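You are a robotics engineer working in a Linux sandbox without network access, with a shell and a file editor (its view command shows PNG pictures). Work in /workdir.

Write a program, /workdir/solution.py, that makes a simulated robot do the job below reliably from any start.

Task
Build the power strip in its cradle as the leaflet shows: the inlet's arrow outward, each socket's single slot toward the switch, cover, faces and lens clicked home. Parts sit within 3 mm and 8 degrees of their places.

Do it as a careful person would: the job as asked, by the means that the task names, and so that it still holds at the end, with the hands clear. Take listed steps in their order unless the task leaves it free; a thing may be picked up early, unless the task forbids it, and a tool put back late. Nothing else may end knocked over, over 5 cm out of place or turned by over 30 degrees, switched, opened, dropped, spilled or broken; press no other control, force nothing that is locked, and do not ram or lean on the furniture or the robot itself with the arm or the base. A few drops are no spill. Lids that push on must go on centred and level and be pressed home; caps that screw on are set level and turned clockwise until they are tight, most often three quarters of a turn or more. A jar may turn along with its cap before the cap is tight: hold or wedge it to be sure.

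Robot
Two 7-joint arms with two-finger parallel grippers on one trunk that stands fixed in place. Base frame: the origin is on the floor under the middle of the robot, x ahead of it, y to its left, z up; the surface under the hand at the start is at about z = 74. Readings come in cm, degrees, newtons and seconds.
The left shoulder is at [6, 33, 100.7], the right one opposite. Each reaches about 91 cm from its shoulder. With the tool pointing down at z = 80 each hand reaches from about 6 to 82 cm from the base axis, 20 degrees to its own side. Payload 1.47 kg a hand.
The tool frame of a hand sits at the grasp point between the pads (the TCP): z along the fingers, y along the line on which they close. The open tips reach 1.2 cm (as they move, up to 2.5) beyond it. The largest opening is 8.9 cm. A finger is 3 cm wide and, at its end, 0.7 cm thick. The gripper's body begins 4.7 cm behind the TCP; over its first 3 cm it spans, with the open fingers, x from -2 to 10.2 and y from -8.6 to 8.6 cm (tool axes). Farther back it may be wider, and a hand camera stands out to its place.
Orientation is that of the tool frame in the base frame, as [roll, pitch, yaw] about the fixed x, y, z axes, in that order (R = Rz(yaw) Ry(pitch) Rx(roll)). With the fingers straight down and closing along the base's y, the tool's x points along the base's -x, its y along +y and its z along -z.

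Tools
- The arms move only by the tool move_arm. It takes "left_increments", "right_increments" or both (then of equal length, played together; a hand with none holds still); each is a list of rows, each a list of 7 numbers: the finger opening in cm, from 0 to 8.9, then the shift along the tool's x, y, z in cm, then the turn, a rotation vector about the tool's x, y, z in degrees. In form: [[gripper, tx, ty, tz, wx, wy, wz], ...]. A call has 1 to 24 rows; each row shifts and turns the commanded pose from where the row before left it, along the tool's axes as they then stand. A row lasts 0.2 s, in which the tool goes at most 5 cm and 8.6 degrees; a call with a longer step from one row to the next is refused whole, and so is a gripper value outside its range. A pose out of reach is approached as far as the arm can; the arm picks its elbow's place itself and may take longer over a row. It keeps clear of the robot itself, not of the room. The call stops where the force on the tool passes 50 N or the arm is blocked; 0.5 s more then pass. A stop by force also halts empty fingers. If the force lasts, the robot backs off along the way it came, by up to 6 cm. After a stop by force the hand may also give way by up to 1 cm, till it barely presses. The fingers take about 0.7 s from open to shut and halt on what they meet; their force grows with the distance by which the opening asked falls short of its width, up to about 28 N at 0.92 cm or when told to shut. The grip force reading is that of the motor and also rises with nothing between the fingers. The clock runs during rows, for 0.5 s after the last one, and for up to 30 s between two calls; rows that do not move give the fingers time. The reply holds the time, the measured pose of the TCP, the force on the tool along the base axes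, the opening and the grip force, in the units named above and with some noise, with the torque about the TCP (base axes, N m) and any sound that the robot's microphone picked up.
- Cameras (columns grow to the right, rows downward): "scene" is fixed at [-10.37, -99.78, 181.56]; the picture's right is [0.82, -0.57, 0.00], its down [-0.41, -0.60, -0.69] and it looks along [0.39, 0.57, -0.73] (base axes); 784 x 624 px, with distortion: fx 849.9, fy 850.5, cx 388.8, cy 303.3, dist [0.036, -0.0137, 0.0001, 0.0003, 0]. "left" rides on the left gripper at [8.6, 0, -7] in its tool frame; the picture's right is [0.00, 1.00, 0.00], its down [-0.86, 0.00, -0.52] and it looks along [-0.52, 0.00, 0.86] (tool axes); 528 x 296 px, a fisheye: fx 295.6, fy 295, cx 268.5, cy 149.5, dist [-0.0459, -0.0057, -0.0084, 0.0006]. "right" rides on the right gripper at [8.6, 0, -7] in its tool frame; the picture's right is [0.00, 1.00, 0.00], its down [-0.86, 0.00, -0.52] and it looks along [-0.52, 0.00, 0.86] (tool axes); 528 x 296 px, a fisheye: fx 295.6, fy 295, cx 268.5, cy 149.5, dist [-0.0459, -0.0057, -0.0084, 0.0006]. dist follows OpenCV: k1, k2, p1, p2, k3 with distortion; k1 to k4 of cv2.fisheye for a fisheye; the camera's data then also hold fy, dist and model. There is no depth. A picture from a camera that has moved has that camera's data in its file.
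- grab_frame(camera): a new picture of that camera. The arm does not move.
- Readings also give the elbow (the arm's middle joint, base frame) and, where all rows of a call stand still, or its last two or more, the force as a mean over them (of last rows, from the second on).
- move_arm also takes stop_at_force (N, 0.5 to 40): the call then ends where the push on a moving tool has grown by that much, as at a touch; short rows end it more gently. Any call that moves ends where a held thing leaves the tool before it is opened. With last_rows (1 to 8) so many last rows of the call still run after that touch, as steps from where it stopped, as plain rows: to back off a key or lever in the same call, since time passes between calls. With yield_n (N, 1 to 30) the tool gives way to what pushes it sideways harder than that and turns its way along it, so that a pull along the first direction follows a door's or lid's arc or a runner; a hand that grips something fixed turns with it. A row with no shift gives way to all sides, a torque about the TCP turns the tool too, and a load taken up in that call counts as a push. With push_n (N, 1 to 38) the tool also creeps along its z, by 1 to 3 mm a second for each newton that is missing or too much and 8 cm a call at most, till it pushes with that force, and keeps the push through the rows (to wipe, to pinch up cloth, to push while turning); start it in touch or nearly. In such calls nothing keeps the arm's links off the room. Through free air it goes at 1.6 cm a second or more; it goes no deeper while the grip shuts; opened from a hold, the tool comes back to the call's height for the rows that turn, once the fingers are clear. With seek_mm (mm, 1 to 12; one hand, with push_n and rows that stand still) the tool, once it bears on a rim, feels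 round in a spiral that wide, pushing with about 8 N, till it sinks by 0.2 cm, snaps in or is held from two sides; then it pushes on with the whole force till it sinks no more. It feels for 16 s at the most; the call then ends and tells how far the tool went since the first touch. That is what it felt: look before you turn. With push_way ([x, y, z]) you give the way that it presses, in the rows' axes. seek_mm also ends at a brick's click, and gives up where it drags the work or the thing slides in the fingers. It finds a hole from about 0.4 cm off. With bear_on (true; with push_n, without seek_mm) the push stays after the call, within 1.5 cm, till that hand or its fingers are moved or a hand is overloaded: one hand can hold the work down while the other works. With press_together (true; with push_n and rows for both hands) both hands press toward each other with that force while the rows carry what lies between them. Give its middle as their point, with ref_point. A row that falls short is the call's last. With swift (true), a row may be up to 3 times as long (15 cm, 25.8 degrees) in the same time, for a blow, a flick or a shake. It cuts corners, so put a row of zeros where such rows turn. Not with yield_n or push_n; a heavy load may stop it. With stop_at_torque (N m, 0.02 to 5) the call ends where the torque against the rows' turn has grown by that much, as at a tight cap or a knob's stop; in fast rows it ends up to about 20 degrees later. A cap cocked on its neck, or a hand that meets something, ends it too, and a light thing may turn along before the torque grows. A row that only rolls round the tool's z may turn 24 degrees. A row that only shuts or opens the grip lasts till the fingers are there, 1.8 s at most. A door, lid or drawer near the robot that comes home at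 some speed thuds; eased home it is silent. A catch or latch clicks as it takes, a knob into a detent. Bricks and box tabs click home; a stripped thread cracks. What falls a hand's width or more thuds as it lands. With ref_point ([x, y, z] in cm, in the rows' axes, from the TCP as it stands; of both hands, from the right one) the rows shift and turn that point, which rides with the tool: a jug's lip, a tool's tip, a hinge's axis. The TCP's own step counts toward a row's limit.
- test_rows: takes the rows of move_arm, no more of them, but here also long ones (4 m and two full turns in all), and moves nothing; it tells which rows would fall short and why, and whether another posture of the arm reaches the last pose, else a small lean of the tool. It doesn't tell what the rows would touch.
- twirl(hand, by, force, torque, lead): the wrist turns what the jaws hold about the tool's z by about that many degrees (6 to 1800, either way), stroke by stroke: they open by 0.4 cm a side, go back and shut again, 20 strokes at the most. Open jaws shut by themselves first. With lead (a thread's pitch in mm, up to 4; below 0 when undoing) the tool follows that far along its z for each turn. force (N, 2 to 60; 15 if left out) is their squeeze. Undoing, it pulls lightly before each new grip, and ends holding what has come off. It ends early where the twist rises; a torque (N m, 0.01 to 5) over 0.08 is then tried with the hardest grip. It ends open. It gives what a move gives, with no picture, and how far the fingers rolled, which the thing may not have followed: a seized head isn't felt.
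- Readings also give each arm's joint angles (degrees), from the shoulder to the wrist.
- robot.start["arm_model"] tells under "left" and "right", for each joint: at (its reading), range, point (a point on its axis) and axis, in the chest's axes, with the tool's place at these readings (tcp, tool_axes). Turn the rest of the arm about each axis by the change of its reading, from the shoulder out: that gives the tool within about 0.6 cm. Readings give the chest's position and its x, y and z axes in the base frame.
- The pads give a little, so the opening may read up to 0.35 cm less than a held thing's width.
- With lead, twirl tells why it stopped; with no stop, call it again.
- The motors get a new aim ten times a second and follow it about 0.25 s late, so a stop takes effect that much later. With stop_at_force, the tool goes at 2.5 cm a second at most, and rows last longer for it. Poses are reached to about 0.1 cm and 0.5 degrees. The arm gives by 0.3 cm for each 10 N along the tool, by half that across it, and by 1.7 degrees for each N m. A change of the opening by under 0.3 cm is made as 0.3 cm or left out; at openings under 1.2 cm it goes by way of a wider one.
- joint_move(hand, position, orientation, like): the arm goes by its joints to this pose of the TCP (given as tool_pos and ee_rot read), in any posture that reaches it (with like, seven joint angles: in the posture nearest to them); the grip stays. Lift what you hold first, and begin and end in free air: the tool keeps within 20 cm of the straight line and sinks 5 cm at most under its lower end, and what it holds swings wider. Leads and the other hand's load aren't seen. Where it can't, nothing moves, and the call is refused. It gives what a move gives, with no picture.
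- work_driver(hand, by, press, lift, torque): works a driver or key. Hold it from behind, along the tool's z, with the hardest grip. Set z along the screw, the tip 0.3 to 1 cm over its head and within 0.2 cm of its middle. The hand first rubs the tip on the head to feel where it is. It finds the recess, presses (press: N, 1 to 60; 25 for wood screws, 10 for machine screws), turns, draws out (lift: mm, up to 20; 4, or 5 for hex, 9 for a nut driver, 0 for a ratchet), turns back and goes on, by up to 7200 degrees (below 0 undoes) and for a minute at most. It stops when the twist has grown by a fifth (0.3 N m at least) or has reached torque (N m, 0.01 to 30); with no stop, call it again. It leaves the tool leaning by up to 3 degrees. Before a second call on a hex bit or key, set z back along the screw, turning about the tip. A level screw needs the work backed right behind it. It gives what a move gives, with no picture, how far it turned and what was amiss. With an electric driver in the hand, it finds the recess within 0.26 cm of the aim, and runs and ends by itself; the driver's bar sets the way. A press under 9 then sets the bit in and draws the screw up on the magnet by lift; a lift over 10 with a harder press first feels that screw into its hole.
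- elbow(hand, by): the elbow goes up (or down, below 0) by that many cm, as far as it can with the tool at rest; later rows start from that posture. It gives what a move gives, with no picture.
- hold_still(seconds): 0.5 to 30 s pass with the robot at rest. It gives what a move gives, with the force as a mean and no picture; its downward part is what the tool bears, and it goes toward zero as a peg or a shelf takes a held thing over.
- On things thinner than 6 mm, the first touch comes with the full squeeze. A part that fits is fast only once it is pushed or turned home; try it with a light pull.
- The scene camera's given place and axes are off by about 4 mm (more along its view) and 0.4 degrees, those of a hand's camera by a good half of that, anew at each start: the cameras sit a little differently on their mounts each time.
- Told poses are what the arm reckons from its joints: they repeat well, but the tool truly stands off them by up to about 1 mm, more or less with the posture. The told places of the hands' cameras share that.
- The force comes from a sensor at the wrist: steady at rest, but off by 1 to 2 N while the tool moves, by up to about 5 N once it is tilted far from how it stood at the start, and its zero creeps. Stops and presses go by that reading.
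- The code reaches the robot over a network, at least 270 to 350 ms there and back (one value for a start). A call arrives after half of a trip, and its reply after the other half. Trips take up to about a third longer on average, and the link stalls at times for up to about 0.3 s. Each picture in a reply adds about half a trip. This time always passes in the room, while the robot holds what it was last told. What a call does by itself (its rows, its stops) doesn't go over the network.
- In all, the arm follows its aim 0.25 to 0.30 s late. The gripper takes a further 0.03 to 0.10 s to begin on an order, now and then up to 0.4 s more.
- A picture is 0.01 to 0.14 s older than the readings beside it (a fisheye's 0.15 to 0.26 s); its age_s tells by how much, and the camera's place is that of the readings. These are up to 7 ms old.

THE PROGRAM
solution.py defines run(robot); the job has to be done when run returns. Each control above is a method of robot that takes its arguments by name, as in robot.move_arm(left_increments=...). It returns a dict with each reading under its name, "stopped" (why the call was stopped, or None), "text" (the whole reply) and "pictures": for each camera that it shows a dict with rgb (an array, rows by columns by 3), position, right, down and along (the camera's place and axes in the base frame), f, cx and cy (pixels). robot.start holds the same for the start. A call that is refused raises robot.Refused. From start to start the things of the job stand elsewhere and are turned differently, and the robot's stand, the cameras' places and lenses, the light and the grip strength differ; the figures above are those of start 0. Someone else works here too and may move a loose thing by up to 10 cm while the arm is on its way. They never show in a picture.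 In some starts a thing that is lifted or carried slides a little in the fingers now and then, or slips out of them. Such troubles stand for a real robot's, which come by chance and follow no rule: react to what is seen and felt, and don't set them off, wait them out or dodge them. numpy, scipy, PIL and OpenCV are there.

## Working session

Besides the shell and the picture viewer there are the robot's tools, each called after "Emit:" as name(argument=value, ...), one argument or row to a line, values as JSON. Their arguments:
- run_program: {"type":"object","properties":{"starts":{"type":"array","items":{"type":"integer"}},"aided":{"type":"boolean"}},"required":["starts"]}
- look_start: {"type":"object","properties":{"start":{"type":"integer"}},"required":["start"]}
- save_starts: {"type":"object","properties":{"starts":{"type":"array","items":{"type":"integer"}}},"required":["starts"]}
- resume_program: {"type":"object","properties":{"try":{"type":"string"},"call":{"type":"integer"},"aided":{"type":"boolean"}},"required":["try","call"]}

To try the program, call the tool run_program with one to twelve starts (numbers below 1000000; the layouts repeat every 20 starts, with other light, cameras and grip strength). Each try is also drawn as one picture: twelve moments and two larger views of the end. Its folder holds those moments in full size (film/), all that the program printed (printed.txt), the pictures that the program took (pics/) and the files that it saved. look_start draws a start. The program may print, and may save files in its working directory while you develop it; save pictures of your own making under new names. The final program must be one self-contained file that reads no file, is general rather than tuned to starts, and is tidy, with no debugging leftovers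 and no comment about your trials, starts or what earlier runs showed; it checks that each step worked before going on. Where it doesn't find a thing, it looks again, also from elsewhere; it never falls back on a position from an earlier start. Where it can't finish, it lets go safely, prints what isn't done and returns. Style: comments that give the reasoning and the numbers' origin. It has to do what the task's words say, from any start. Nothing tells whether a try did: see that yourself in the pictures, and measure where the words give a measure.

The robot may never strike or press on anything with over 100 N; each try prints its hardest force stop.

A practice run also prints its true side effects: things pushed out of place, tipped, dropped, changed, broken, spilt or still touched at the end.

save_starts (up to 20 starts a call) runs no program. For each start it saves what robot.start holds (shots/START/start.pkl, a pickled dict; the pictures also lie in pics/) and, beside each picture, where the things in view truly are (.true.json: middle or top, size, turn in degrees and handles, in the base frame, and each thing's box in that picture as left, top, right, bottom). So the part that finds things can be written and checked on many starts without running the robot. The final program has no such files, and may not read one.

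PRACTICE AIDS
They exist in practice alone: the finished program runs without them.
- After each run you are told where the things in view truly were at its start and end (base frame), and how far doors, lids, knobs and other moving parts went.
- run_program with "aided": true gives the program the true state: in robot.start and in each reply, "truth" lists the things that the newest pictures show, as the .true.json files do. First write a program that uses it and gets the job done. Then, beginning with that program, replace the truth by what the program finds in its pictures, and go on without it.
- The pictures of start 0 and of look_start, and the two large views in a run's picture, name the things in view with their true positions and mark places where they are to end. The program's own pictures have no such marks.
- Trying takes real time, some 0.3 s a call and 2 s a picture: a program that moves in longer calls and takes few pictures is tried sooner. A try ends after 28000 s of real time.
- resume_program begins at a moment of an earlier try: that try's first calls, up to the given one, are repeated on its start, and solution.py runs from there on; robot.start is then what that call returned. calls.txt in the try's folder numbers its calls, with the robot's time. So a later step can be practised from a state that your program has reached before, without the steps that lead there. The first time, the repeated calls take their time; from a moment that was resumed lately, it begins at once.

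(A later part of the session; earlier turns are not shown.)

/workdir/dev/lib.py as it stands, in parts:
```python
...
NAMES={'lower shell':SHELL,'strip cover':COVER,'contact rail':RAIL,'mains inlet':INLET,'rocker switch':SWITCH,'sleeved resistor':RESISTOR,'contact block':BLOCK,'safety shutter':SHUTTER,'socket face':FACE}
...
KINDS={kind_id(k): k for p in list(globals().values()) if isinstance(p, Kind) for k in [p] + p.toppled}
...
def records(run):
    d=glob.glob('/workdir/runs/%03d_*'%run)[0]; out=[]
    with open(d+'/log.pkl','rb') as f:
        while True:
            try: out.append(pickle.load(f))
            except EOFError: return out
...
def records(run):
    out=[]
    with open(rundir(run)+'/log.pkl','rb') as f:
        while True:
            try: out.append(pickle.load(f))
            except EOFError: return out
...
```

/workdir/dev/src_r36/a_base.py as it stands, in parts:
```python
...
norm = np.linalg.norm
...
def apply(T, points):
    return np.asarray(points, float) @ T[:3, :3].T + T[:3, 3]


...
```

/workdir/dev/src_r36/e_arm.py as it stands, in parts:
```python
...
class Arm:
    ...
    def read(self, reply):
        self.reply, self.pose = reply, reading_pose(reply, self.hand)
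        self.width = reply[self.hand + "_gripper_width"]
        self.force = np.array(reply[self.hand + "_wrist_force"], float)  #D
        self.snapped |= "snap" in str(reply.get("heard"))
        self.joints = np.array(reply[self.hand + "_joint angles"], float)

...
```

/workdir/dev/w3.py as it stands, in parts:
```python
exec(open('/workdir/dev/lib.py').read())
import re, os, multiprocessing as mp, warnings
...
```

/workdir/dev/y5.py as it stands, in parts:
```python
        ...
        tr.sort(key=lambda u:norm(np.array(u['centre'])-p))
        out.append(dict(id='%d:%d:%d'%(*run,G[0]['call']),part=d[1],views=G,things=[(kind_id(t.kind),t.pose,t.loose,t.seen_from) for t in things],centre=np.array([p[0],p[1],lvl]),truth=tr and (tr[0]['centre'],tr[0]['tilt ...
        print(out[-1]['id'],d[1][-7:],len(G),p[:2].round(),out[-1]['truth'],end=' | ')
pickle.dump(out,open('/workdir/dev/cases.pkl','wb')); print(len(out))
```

```bash
cd /workdir; cp -r src dev/src_r36; ls -la runs/036_start*/log.pkl | awk '{print $5}' | tr '\n' ' '; cat > dev/w1.py <<'EOF'
# gather the stray cases: one file each
exec(open('/workdir/dev/lib.py').read())
import os
os.makedirs('/workdir/dev/cases',exist_ok=True)
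TRUE={v.name:k for k,v in NAMES.items()}
for run in map(int,sys.argv[1:]):
  for d in sorted(glob.glob('/workdir/runs/%03d_start*/log.pkl'%run)):
    s=int(d.split('start')[1].split('/')[0]); R=records((run,s)); last=[]
    for call,g in itertools.groupby([r for r in R if r['tag']=='stray'],lambda r:r['call']):
        V=list(g); part=V[0]['kind']; things=V[0]['things']
        tr=[(np.array(u['centre']),u['yaw'],u['tilt']) for r in R if call-14<r['call']<=call for u in r['truth'] or [] if u['name']==TRUE.get(part) or part=='lens' and 'lens' in u['name']][::-1]
        known=[apply(p,KINDS[n].middle) for n,p,_,_ in things if KINDS[n].part.name==part]
        tr=[t for t in tr if all(norm(t[0]-k)>.6 for k in known)]
        if tr and norm((tr[0][0]-V[0]['where'])[:2])>22: tr=[]
        key=(part,tr and tuple(tr[0][0].round()))
        if last.count(key)>=2: continue
        last.append(key)
        c=dict(id='%d:%d:%d'%(run,s,call),part=part,views=V,things=things,truth=tr and tr[0],centre=V[0]['where'])
        pickle.dump([c],open('/workdir/dev/cases/%s_%s.pkl'%(c['id'].replace(':','_'),part.split()[-1]),'wb'))
EOF
python3 dev/w1.py 36; ls dev/cases | sed 's/.*_//' | sort | uniq -c; sed -i "s#CASES=.*#CASES=[c for f in sorted(glob.glob('/workdir/dev/cases/*.pkl')) if re.search(sys.argv[1],f) for c in pickle.load(open(f,'rb'))]#" dev/w3.py; OMP_NUM_THREADS=1 timeout 570 python3 dev/w3.py shell
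```

```text
68095666 57688334 55352736 111500310 47673754 55294940 103904817 73848009 67819501 96614367 66439009 66035778      17 cover.pkl
     39 rail.pkl
     19 shell.pkl
36:10:110 shell (-114.0, 5) | None err [ 0.  -0.1  0.1] yaw -114 tilt 5 sc 3160 own -1.00 | next 2302 err [ 0.  -0.1  0.1] yaw 66 tilt 5 30s
36:10:209 shell (-114.0, 5) | None err [ 0.  -0.1  0. ] yaw -114 tilt 5 sc 2685 own -1.00 | next 1941 err [ 0. -0.  0.] yaw 66 tilt 5 28s
36:10:334 shell (-113.0, 6) | shell err [-0. -0.  0.] yaw -113 tilt 6 sc 3149 own 0.72 | next 2222 err [ 0. -0.  0.] yaw 67 tilt 6 31s
36:11:117 shell (-97.0, 0) | shell err [-0.   0.1 -0.2] yaw -97 tilt 1 sc 2300 own 0.61 | next 1483 err [-0.   0.1 -0.1] yaw 83 tilt 1 30s
36:12:105 shell (-92.0, 8) | shell err [-0.   0.1 -0. ] yaw -92 tilt 8 sc 3314 own 0.73 | next 2456 err [-0.   0.1 -0.1] yaw 88 tilt 7 28s
36:13:128 shell (-91.0, 0) | shell err [-0.  -0.   0.1] yaw -91 tilt 0 sc 2992 own 0.70 | next 2059 err [-0.  -0.   0.1] yaw 89 tilt 1 28s
36:13:99 shell (-91.0, 0) | shell err [-0.   0.   0.1] yaw -91 tilt 0 sc 3041 own 0.71 | next 2095 err [0.  0.  0.1] yaw 89 tilt 0 26s
36:14:106 shell (-84.0, 0) | shell err [-0.1 -0.   0. ] yaw -84 tilt 0 sc 2774 own 0.67 | next 1885 err [-0.1 -0.   0.1] yaw 96 tilt 0 29s
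36:15:112 shell (-69.0, 5) | shell err [ 0.1 -0.1 -0. ] yaw -69 tilt 7 sc 2849 own 0.58 | next 2112 err [ 0.1 -0.   0. ] yaw 111 tilt 5 28s
36:15:145 shell (-69.0, 5) | shell err [ 0.1 -0.1  0. ] yaw -69 tilt 6 sc 2972 own 0.72 | next 2127 err [ 0.1 -0.1  0. ] yaw 111 tilt 6 28s
36:16:101 shell (-90.0, 10) | shell err [-0.   0.1  0. ] yaw -90 tilt 10 sc 3815 own 0.80 | next 2833 err [-0.   0.1  0. ] yaw 90 tilt 10 29s
36:17:103 shell (-116.0, 5) | None err [-0.  -0.   0.1] yaw -116 tilt 5 sc 2469 own 0.50 | next 1927 err [ 0.  -0.   0.1] yaw 64 tilt 5 28s
36:17:205 shell (-116.0, 5) | None err [-0.  -0.   0.1] yaw -116 tilt 5 sc 2464 own 0.48 | next 1783 err [-0.  -0.   0.1] yaw 64 tilt 5 27s
36:17:315 shell (-118.0, 14) | shell err [-0.1 -0.   0.1] yaw -118 tilt 13 sc 2633 own 0.66 | next 1873 err [-0.1 -0.   0. ] yaw 62 tilt 13 28s
36:18:108 shell (-91.0, 0) | shell err [-0.1 -0.   0.1] yaw -91 tilt 0 sc 2946 own 0.69 | next 2073 err [-0.1  0.  -0. ] yaw 89 tilt 0 29s
36:19:190 shell (-116.0, 5) | None err [-0.  -0.1 -0. ] yaw -116 tilt 5 sc 1893 own -1.00 | next 1375 err [-0.  -0.1 -0.1] yaw 64 tilt 5 27s
36:19:98 shell (-116.0, 5) | None err [-0.  -0.1 -0. ] yaw -116 tilt 5 sc 3001 own 0.49 | next 2220 err [-0.  -0.1 -0. ] yaw 64 tilt 5 34s
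36:8:130 shell (-87.0, 0) | shell err [ 0.1 -0.   0.1] yaw -87 tilt 0 sc 3127 own 0.73 | next 2186 err [ 0.1 -0.   0.1] yaw 93 tilt 0 37s
36:9:93 shell (-93.0, 0) | shell err [-0.  -0.   0.1] yaw -93 tilt 0 sc 2978 own 0.70 | next 2072 err [ 0. -0.  0.] yaw 87 tilt 1 31s
```

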